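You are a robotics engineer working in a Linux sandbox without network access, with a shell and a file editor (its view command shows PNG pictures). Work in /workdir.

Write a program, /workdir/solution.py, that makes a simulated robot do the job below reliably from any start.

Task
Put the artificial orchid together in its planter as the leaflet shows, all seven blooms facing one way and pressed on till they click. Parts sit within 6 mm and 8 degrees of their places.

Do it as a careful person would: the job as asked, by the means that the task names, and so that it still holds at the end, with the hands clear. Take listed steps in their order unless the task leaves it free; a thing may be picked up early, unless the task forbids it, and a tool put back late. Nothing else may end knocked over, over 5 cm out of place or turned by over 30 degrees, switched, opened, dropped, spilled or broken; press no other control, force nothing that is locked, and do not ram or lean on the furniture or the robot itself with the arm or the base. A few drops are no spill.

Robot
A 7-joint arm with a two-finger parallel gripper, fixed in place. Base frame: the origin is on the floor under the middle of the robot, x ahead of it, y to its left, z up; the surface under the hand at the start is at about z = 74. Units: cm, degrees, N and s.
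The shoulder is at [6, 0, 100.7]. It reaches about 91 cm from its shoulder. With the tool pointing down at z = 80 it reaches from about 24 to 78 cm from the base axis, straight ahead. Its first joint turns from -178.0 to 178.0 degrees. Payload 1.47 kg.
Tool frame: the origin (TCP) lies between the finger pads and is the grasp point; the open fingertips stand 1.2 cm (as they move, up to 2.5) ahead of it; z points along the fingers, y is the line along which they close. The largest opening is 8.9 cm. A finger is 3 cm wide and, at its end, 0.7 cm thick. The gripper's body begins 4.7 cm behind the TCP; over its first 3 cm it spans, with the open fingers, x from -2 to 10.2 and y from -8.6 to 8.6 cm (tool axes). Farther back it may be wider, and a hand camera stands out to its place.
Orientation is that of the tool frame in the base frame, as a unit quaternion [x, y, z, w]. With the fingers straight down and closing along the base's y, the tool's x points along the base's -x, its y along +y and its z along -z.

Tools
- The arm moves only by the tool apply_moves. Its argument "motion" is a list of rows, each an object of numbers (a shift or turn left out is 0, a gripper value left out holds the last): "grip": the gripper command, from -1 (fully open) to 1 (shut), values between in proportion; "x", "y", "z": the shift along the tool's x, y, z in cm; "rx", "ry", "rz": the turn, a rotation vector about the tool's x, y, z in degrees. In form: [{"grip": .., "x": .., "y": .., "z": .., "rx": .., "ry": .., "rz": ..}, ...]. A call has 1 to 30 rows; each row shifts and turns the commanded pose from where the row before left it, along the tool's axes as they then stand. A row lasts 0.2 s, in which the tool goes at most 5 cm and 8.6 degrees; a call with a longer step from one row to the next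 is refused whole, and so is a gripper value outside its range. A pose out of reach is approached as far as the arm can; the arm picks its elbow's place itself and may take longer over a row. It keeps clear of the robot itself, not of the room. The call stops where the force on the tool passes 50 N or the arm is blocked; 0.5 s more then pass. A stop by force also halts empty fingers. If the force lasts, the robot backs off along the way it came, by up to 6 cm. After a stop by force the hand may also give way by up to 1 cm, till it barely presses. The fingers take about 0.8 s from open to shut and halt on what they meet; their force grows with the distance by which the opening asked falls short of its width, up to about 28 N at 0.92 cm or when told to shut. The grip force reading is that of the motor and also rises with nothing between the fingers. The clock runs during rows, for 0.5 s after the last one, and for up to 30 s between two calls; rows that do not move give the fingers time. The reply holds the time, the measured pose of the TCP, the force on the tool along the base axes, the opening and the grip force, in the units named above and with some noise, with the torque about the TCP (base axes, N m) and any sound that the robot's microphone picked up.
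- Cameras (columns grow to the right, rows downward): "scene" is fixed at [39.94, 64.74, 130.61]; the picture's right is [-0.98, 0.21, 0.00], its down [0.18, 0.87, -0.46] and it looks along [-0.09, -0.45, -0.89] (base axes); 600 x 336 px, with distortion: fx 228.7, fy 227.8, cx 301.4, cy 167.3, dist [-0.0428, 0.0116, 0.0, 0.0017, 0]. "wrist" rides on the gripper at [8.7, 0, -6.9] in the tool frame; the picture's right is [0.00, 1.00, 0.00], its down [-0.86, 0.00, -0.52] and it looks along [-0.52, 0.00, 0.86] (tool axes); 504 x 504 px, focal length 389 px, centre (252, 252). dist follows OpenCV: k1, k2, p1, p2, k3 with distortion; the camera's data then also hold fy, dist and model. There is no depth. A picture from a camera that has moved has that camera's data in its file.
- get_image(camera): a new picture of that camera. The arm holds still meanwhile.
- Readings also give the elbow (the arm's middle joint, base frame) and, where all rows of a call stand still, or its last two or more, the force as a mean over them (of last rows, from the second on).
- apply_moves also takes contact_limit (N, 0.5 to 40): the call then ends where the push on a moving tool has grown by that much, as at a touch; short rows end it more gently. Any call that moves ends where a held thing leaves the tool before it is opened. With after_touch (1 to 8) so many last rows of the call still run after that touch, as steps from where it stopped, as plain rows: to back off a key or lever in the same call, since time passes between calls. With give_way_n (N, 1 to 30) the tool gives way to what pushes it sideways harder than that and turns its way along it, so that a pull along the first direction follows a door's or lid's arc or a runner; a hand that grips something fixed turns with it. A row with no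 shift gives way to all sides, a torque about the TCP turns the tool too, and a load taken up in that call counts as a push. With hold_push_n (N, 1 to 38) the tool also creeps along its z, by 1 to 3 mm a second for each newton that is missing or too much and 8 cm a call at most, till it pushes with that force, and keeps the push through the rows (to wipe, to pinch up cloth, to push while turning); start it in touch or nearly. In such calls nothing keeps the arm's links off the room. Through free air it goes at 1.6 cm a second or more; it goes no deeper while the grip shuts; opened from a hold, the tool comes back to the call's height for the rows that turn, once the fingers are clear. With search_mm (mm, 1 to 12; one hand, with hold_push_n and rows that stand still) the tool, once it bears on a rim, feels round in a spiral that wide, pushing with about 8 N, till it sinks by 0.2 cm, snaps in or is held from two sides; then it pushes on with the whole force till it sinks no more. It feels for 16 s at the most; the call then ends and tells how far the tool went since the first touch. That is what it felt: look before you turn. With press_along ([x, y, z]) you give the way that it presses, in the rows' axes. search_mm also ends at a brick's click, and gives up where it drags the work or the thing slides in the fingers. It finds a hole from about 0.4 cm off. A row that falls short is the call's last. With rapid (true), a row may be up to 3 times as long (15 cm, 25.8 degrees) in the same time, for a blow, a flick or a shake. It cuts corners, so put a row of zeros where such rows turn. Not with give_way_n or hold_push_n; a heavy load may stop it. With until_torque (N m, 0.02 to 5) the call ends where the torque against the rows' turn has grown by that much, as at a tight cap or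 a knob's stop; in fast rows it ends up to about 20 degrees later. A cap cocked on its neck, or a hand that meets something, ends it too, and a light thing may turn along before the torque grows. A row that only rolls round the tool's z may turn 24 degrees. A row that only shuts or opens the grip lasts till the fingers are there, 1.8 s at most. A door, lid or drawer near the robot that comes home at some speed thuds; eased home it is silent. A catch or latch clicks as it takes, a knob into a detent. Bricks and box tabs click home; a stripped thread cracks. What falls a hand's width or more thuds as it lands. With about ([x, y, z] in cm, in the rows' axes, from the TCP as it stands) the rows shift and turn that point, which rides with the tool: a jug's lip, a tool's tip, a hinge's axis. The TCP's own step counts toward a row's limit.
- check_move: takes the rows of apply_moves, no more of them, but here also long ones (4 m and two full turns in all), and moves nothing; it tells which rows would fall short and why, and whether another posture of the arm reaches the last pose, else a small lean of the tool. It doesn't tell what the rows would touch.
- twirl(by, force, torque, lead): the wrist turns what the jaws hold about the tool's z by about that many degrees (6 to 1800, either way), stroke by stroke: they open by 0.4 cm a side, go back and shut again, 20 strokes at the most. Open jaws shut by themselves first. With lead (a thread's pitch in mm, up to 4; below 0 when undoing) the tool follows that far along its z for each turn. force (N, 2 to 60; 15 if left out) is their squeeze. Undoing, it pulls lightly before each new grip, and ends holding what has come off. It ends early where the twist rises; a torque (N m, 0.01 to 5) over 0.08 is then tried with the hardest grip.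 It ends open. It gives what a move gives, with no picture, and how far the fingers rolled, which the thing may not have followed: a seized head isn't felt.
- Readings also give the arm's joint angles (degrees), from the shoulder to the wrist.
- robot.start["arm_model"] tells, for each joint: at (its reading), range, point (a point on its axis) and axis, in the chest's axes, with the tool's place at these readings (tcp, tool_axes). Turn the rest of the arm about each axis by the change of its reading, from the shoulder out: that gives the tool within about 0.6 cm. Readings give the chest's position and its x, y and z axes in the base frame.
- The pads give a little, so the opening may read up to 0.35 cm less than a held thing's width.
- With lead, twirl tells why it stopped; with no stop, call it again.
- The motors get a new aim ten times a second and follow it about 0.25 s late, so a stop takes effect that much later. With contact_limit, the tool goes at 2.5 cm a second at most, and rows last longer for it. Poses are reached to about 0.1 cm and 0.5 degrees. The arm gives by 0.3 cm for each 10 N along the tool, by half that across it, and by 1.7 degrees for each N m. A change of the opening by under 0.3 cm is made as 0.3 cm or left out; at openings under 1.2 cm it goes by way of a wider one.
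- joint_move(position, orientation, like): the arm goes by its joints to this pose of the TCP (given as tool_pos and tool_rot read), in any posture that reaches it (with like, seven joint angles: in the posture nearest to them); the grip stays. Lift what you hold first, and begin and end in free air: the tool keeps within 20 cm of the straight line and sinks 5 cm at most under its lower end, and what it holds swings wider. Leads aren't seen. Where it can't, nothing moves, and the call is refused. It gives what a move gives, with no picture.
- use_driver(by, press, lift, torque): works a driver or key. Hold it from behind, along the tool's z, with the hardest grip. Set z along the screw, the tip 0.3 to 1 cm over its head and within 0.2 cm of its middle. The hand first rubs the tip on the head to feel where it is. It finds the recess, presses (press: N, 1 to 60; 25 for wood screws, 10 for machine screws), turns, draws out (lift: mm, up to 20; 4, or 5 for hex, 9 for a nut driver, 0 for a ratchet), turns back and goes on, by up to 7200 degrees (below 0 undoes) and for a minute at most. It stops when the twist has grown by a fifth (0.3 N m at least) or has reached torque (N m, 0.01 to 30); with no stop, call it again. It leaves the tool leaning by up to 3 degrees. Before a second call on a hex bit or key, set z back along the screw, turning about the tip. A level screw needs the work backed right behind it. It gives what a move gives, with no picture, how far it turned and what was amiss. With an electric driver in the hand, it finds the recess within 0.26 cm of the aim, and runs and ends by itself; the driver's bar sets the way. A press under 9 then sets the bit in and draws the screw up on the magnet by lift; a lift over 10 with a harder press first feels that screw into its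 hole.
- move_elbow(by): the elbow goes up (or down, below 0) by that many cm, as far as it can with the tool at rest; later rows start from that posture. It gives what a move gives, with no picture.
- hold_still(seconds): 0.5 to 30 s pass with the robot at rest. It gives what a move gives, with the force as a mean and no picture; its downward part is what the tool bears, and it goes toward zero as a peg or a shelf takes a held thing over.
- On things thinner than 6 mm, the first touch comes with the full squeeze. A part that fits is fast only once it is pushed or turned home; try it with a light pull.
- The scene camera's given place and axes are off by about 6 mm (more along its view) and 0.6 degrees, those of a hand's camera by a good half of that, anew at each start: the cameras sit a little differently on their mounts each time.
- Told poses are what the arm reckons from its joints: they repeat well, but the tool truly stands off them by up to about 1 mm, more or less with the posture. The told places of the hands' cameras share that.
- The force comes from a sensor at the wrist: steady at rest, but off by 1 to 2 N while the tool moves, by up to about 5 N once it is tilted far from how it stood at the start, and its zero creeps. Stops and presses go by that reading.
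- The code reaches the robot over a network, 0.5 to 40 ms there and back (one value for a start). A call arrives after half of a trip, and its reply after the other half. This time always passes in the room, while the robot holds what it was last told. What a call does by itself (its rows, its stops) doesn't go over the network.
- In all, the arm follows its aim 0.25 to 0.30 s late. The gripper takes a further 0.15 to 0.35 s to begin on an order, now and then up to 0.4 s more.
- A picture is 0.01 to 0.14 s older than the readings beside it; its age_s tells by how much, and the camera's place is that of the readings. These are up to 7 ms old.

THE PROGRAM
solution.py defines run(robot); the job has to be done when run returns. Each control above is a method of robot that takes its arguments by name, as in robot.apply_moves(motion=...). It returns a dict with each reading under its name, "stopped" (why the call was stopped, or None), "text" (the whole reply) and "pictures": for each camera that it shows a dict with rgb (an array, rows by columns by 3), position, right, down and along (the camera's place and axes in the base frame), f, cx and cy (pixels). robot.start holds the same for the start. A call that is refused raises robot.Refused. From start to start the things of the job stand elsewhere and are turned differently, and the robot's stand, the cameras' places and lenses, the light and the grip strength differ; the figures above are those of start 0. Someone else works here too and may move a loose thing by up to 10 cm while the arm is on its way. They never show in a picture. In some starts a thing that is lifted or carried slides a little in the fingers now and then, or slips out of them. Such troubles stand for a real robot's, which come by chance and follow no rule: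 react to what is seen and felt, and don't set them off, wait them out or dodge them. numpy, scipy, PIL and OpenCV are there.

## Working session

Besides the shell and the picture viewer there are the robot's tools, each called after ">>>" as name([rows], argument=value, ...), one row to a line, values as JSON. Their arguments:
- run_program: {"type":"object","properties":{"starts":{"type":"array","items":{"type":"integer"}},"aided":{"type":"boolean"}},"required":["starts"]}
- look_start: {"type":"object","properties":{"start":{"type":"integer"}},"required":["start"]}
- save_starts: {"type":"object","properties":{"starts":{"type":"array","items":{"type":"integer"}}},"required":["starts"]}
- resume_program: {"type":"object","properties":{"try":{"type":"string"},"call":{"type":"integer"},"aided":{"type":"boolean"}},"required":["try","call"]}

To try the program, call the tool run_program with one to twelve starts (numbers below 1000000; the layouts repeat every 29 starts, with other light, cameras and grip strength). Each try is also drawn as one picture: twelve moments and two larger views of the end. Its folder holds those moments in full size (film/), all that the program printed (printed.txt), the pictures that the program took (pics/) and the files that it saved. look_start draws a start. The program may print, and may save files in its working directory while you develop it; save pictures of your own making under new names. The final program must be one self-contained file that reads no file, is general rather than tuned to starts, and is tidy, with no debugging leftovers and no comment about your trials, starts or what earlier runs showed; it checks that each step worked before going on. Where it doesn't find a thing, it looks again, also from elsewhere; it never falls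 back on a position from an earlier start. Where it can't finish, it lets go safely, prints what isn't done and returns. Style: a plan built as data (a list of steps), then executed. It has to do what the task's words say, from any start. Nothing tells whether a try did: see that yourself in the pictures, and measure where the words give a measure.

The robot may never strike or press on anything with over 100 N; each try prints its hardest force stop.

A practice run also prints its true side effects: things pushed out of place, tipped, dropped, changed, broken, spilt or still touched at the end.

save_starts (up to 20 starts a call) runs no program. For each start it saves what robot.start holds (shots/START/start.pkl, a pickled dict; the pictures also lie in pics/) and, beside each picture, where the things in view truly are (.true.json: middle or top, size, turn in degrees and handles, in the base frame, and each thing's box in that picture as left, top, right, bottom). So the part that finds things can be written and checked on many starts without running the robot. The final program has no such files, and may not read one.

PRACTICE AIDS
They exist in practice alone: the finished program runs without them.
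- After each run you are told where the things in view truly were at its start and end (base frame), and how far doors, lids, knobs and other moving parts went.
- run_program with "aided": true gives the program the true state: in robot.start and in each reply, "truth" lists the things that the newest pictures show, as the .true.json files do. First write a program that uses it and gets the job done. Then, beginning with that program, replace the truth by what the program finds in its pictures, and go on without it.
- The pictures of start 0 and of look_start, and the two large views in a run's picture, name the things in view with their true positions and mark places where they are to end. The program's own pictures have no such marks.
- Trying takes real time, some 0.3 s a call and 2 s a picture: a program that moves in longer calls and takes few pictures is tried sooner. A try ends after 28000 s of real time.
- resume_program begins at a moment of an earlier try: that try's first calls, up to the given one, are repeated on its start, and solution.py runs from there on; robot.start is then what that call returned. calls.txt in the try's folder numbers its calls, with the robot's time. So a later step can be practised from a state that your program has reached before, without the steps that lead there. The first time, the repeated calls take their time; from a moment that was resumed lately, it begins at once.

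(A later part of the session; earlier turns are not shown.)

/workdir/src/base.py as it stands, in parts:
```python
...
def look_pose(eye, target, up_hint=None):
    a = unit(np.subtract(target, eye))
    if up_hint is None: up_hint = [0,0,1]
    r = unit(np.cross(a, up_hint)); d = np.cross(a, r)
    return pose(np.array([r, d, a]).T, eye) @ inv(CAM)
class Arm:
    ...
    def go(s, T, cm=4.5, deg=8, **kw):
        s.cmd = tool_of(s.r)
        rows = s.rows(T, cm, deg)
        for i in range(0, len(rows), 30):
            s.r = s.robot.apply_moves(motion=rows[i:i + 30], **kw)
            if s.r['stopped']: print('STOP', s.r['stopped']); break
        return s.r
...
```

View /workdir/tmp/a.png

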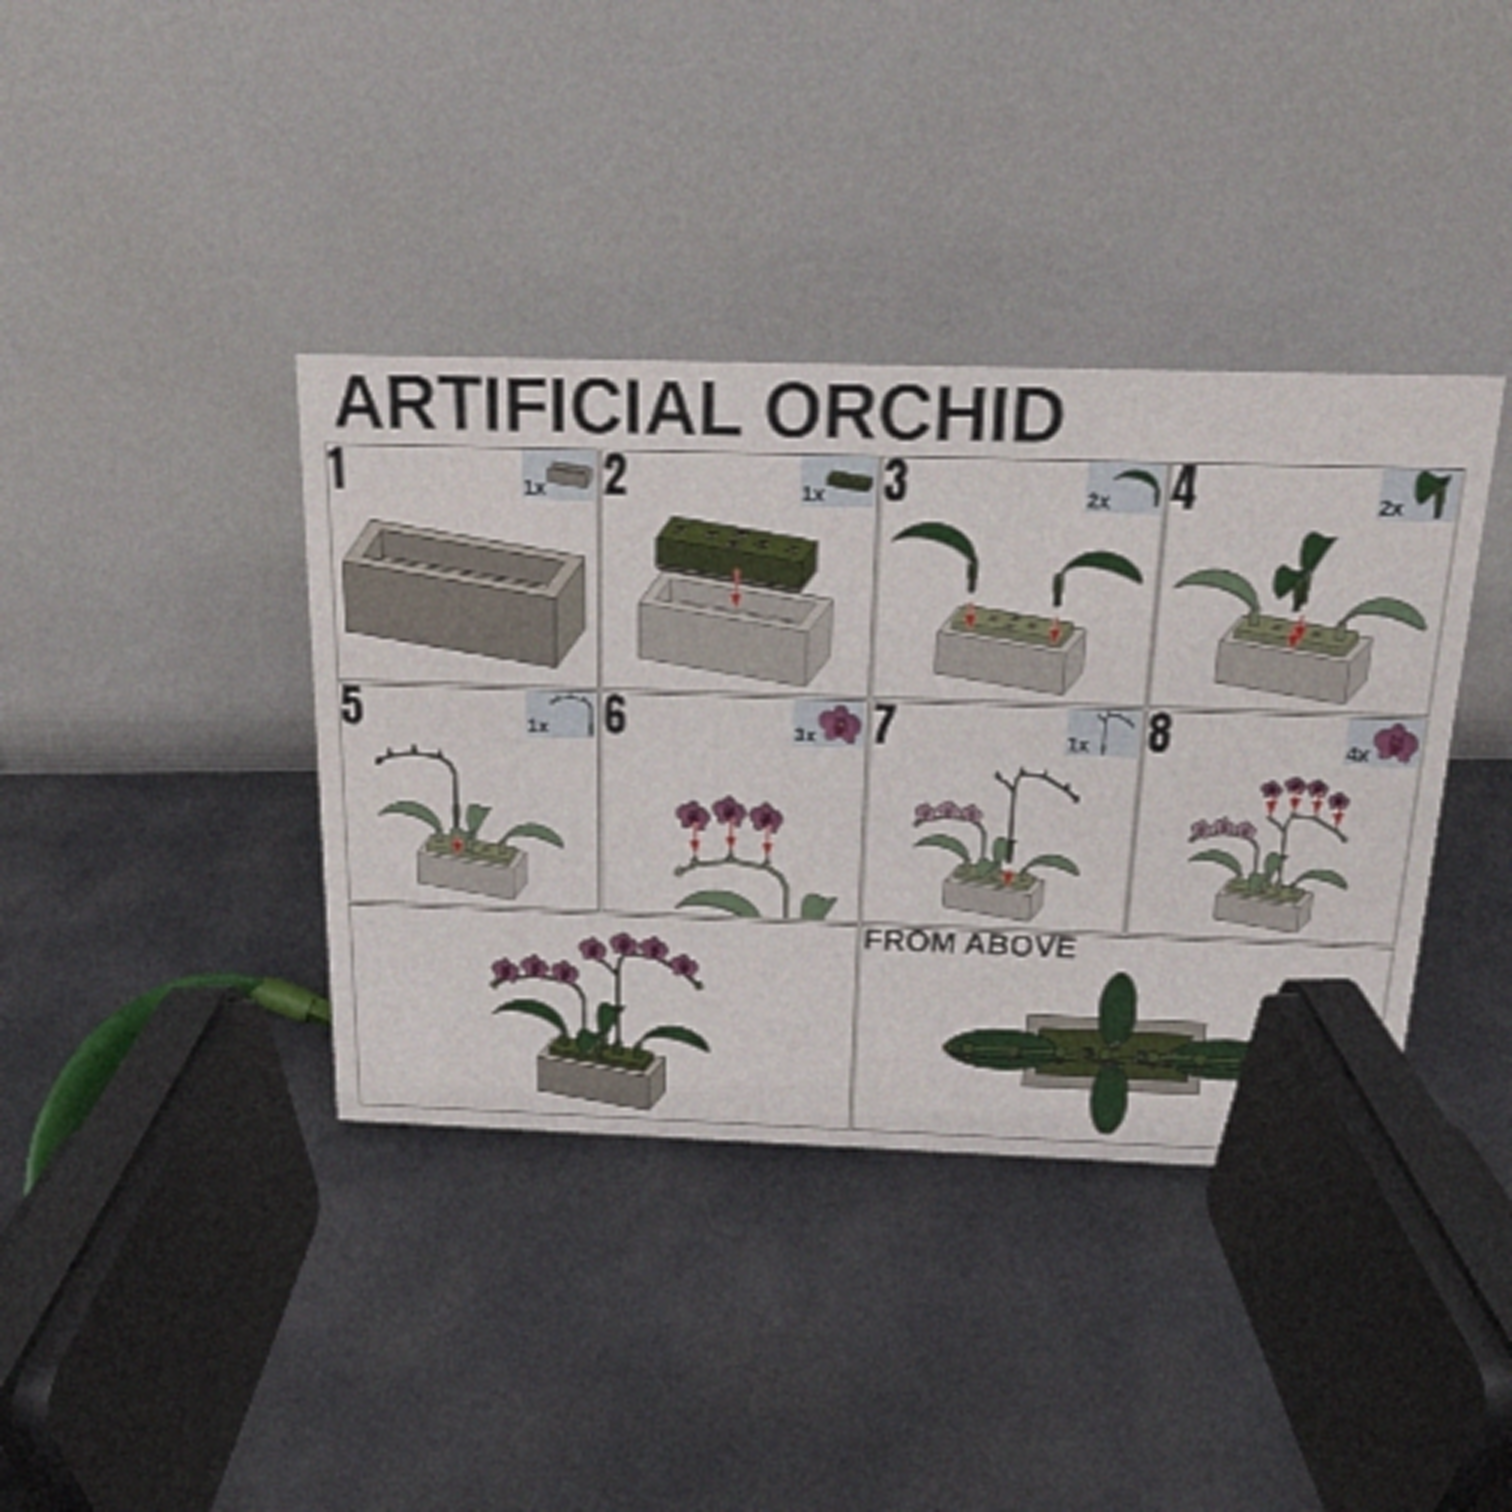

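View /workdir/tmp/b.png

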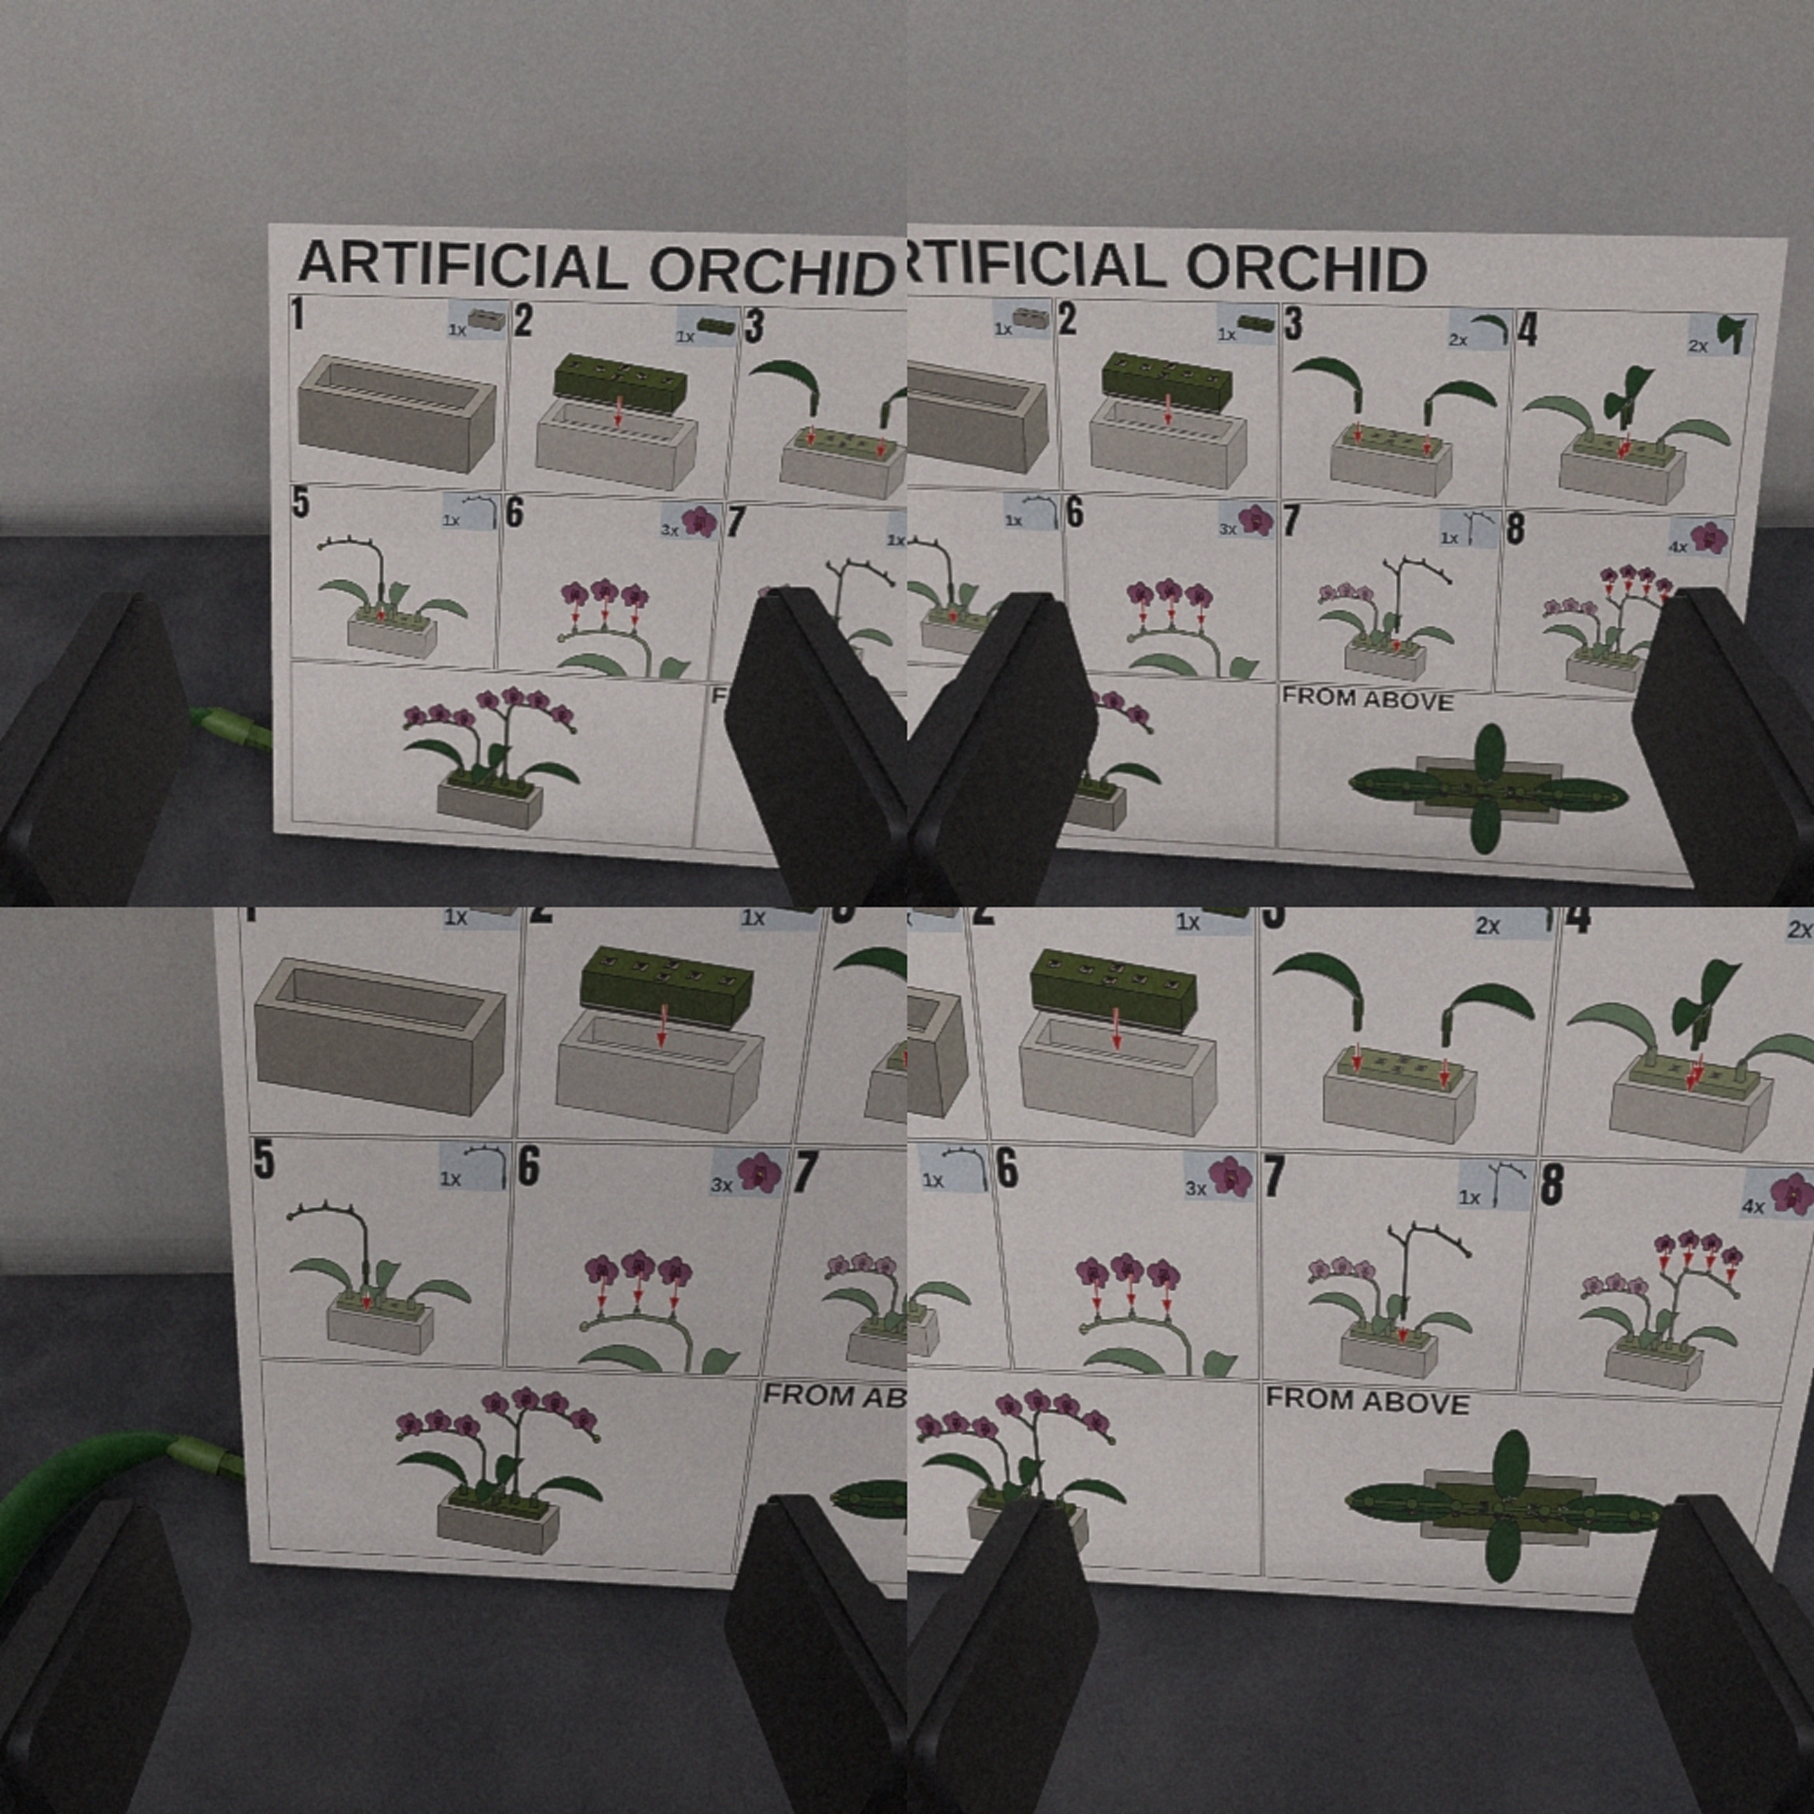

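```bash
cd /workdir && cat > src/ex2.py <<'E'
import pickle
def run(robot):
    a = Arm(robot)
    log=[]
    def shot(eye,tgt,up=(0,0,-1),name=''):
        T = look_pose(eye, tgt, up)
        hi=max(T[2,3],a.r['tool_pos'][2])
        r = a.go(T)
        robot.hold_still(seconds=0.5)
        p = robot.get_image(camera='wrist')['pictures']['wrist']
        print(name, np.round(T[:3,3],1), r['tool_pos'], r['joint angles'], r['stopped'])
        log.append((name,p,r['tool_pos'],r['tool_rot']))
    # blooms
    shot((22,-28,92),(34,-28,78),name='bloom')
    shot((22,-26,85),(33,-26,78.5),name='bloom')
    shot((26,-15,86),(32.2,-24.8,78.5),name='bloom')
    shot((33,-12,86),(35,-24.8,78.5),name='bloom')
    shot((33,-12,81),(35,-24.8,78.5),name='bloom')
    shot((33,-10,95),(35,-24.8,78.5),name='bloom')
    shot((34,-27,97),(35,-27,78.5),up=(-1,0,0),name='bloom top')
    # spikes
    shot((28,-33,98),(55,-33,88),name='spike')
    shot((28,-33,88),(55,-33,86),name='spike')
    shot((38,-33,100),(55,-33,90),name='spike')
    shot((38,-20,100),(55,-30,88),name='spike')
    shot((38,-20,110),(55,-30,88),name='spike')
    shot((48,-33,118),(55,-33,88),name='spike')
    # moss, planter
    shot((30,0,110),(40,0,76),name='moss')
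    shot((30,0,95),(32.8,0,78),name='moss')
    shot((28,0,90),(32.8,0,78),name='moss')
    shot((40,-2,98),(48,-2.6,78),name='planter')
    shot((48,-2,100),(48.1,-2.6,78),up=(-1,0,0),name='planter')
    shot((47,-14,96),(48.1,0,78),name='planter')
    # leaves
    shot((47,12,98),(48.1,12,75),up=(-1,0,0),name='long')
    shot((29.5,12,95),(29.6,12,75),up=(-1,0,0),name='short')
    shot((43,24,100),(43.5,24,77),up=(-1,0,0),name='rack')
    shot((49,37,94),(49.3,37.2,75),up=(-1,0,0),name='short')
    shot((39,37,88),(49.3,37.2,75),name='short')
    pickle.dump(log,open('ex2.pkl','wb'))
E
cat src/base.py src/ex2.py > solution.py
```

```text
(no output)
```

>>> run_program(starts=[16], aided=true)

```text
start 16: the program ran to its end; ended at 68 s after 72 calls; force stops 0; side effects: none; picture: runs/005_start16/film.png
truly, at the start (base frame, cm): stone planter middle [48.1, -2.6, 77.5], turned -85.0 degrees; moss block middle [32.8, 0.0, 76.0], turned -94.0 degrees; long leaf middle [48.1, 10.5, 75.3], turned 171.0 degrees; long leaf middle [70.9, 23.1, 75.3], turned 164.0 degrees; short leaf middle [49.3, 37.2, 75.2], turned -144.0 degrees; short leaf middle [29.5, 11.9, 75.2], turned -94.0 degrees; short flower spike middle [52.8, -34.1, 82.7], turned -84.0 degrees; tall flower spike middle [58.3, -33.2, 86.7], turned -84.0 degrees; orchid bloom middle [38.9, -21.3, 78.5], turned -89.0 degrees; orchid bloom middle [39.0, -28.1, 78.5], turned -89.0 degrees; orchid bloom middle [39.2, -34.9, 78.5], turned -89.0 degrees; orchid bloom middle [39.3, -41.7, 78.5], turned -89.0 degrees; orchid bloom middle [32.2, -24.8, 78.5], turned -89.0 degrees; orchid bloom middle [32.3, -31.6, 78.5], turned -89.0 degrees; orchid bloom middle [32.5, -38.4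, 78.5], turned -89.0 degrees; bloom peg block middle [35.6, -31.5, 75.9], turned -89.0 degrees
truly, at the end (base frame, cm): stone planter middle [48.1, -2.6, 77.5], turned -85.0 degrees; moss block middle [32.8, 0.0, 76.0], turned -94.0 degrees; long leaf middle [48.1, 10.5, 75.3], turned 171.0 degrees; long leaf middle [70.9, 23.1, 75.3], turned 164.0 degrees; short leaf middle [49.3, 37.2, 75.2], turned -144.0 degrees; short flower spike middle [52.8, -34.1, 82.7], turned -84.0 degrees; tall flower spike middle [58.3, -33.2, 86.7], turned -84.0 degrees; leaf block middle [43.5, 24.5, 75.5], turned -90.0 degrees
bloom [ 31.6 -28.   86.6] [31.66, -28.06, 86.61] [-55.7, -12.0, 5.5, 149.6, 14.1, 37.0, 118.9] None
bloom [ 32.9 -26.   83. ] [32.86, -26.0, 82.88] [-42.6, -9.5, -5.6, 157.8, 59.5, 23.2, 77.6] None
bloom [ 31.8 -24.1  83.5] [31.73, -24.06, 83.61] [-77.2, -21.7, 52.2, 168.7, 48.0, 4.1, 166.7] None
bloom [ 34.7 -22.8  84.1] [32.58, -23.71, 83.67] [-87.4, -26.8, 66.9, 166.8, 50.3, 7.3, 176.5] None
bloom [ 34.7 -22.8  82.7] [32.58, -23.71, 83.67] [-87.3, -26.8, 66.8, 166.8, 50.2, 7.3, 176.4] None
bloom [ 34.3 -19.7  89.8] [34.24, -19.69, 89.85] [-117.7, -97.9, 65.4, 147.8, 74.1, 98.0, 175.4] None
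bloom top [ 38.3 -27.   86.8] [38.34, -26.99, 86.82] [-146.6, -78.4, 84.8, 108.5, 50.3, 98.4, 101.8] None
spike [ 39.1 -33.   97.9] [38.99, -32.94, 97.97] [-142.4, -52.1, 65.9, 134.8, 85.2, 87.3, 74.0] None
spike [ 38.6 -33.   91. ] [38.64, -33.09, 90.96] [-150.7, -43.7, 79.6, 144.7, 103.3, 86.0, 54.2] None
spike [ 48.9 -33.   98. ] [48.82, -32.92, 97.95] [-146.6, -55.8, 76.9, 117.0, 82.0, 83.6, 91.5] None
spike [ 47.3 -25.5  97.8] [47.42, -25.51, 97.83] [-122.9, -71.3, 67.2, 133.2, 82.9, 75.1, 127.3] None
spike [ 46.4 -24.9 104.8] [46.43, -24.94, 104.79] [-133.7, -62.3, 62.8, 111.5, 61.4, 94.4, 135.5] None
spike [ 54.  -33.  108.7] [53.32, -32.38, 108.39] [-33.4, 52.6, 19.0, 16.9, -24.7, 125.1, 150.7] None
moss [ 36.6   0.  101.1] [36.4, -0.07, 101.08] [-49.9, -29.7, 40.9, 128.4, 14.7, 89.6, 162.7] None
moss [35.4  0.  85.4] [35.42, 0.1, 85.44] [-54.0, -10.1, 53.5, 141.8, 8.0, 66.5, 172.8] None
moss [35.4  0.  81.8] [35.43, -0.01, 81.67] [-49.4, -16.6, 51.2, 154.3, 17.6, 47.4, 166.0] None
planter [47.4 -2.6 89.8] [47.29, -2.53, 89.87] [-102.1, -7.2, 97.0, 126.0, 7.7, 62.4, 174.4] None
planter [51.8 -2.3 89.6] [51.82, -2.29, 89.6] [-139.5, -41.1, 123.1, 90.2, 23.1, 96.8, 159.0] None
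planter [47.7 -4.7 90.1] [47.72, -4.64, 90.1] [-126.4, 8.8, 118.1, 133.2, -0.9, 51.6, 87.0] None
long [51.3 12.  87.8] [51.33, 11.96, 87.75] [-128.7, -39.0, 128.4, 91.9, 28.5, 93.4, 172.6] None
short [33.3 12.  84.6] [33.26, 12.08, 84.55] [-79.3, -40.6, 90.1, 132.9, 39.8, 88.0, 162.7] None
rack [47.  24.  89.7] [47.1, 24.03, 89.73] [-107.8, -51.9, 108.1, 87.5, 47.6, 107.5, 175.6] None
short [52.9 37.1 83.7] [49.86, 30.39, 86.64] [-112.5, -87.2, 75.4, 70.7, 90.2, 134.3, 175.4] None
short [48.4 37.2 82.2] [48.77, 34.9, 83.72] [-87.0, -89.6, 78.4, 96.1, 88.0, 106.8, 175.1] None
```

```bash
cd /workdir && ls runs/005_start16 && cat > tmp/sheet.py <<'E'
import cv2,numpy as np,pickle,sys
def sheet(ims,out,cols=3,scale=1.2,labels=None):
    o=[]
    for i,im in enumerate(ims):
        im=cv2.resize(im,None,fx=scale,fy=scale,interpolation=cv2.INTER_CUBIC)
        cv2.putText(im,str(labels[i] if labels else i),(5,22),0,.7,(0,255,255),2); o.append(im)
    while len(o)%cols: o.append(np.zeros_like(o[0]))
    cv2.imwrite(out,np.vstack([np.hstack(o[i:i+cols]) for i in range(0,len(o),cols)]))
def bright(im,g=1.6):
    return np.clip(im.astype(float)*g,0,255).astype(np.uint8)
E
python3 -c "
import sys;sys.path.insert(0,'tmp')
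from sheet import *
L=pickle.load(open('runs/005_start16/ex2.pkl','rb'))
ims=[bright(l[1]['rgb'][::-1,::-1,::-1]) for l in L]
sheet(ims[0:6],'tmp/a.png');sheet(ims[6:12],'tmp/b.png',labels=range(6,12));sheet(ims[12:18],'tmp/c.png',labels=range(12,18));sheet(ims[18:24],'tmp/d.png',labels=range(18,24))
"
```

```text
calls.txt
ex2.pkl
film
film.png
pics
printed.txt
solution.py
```

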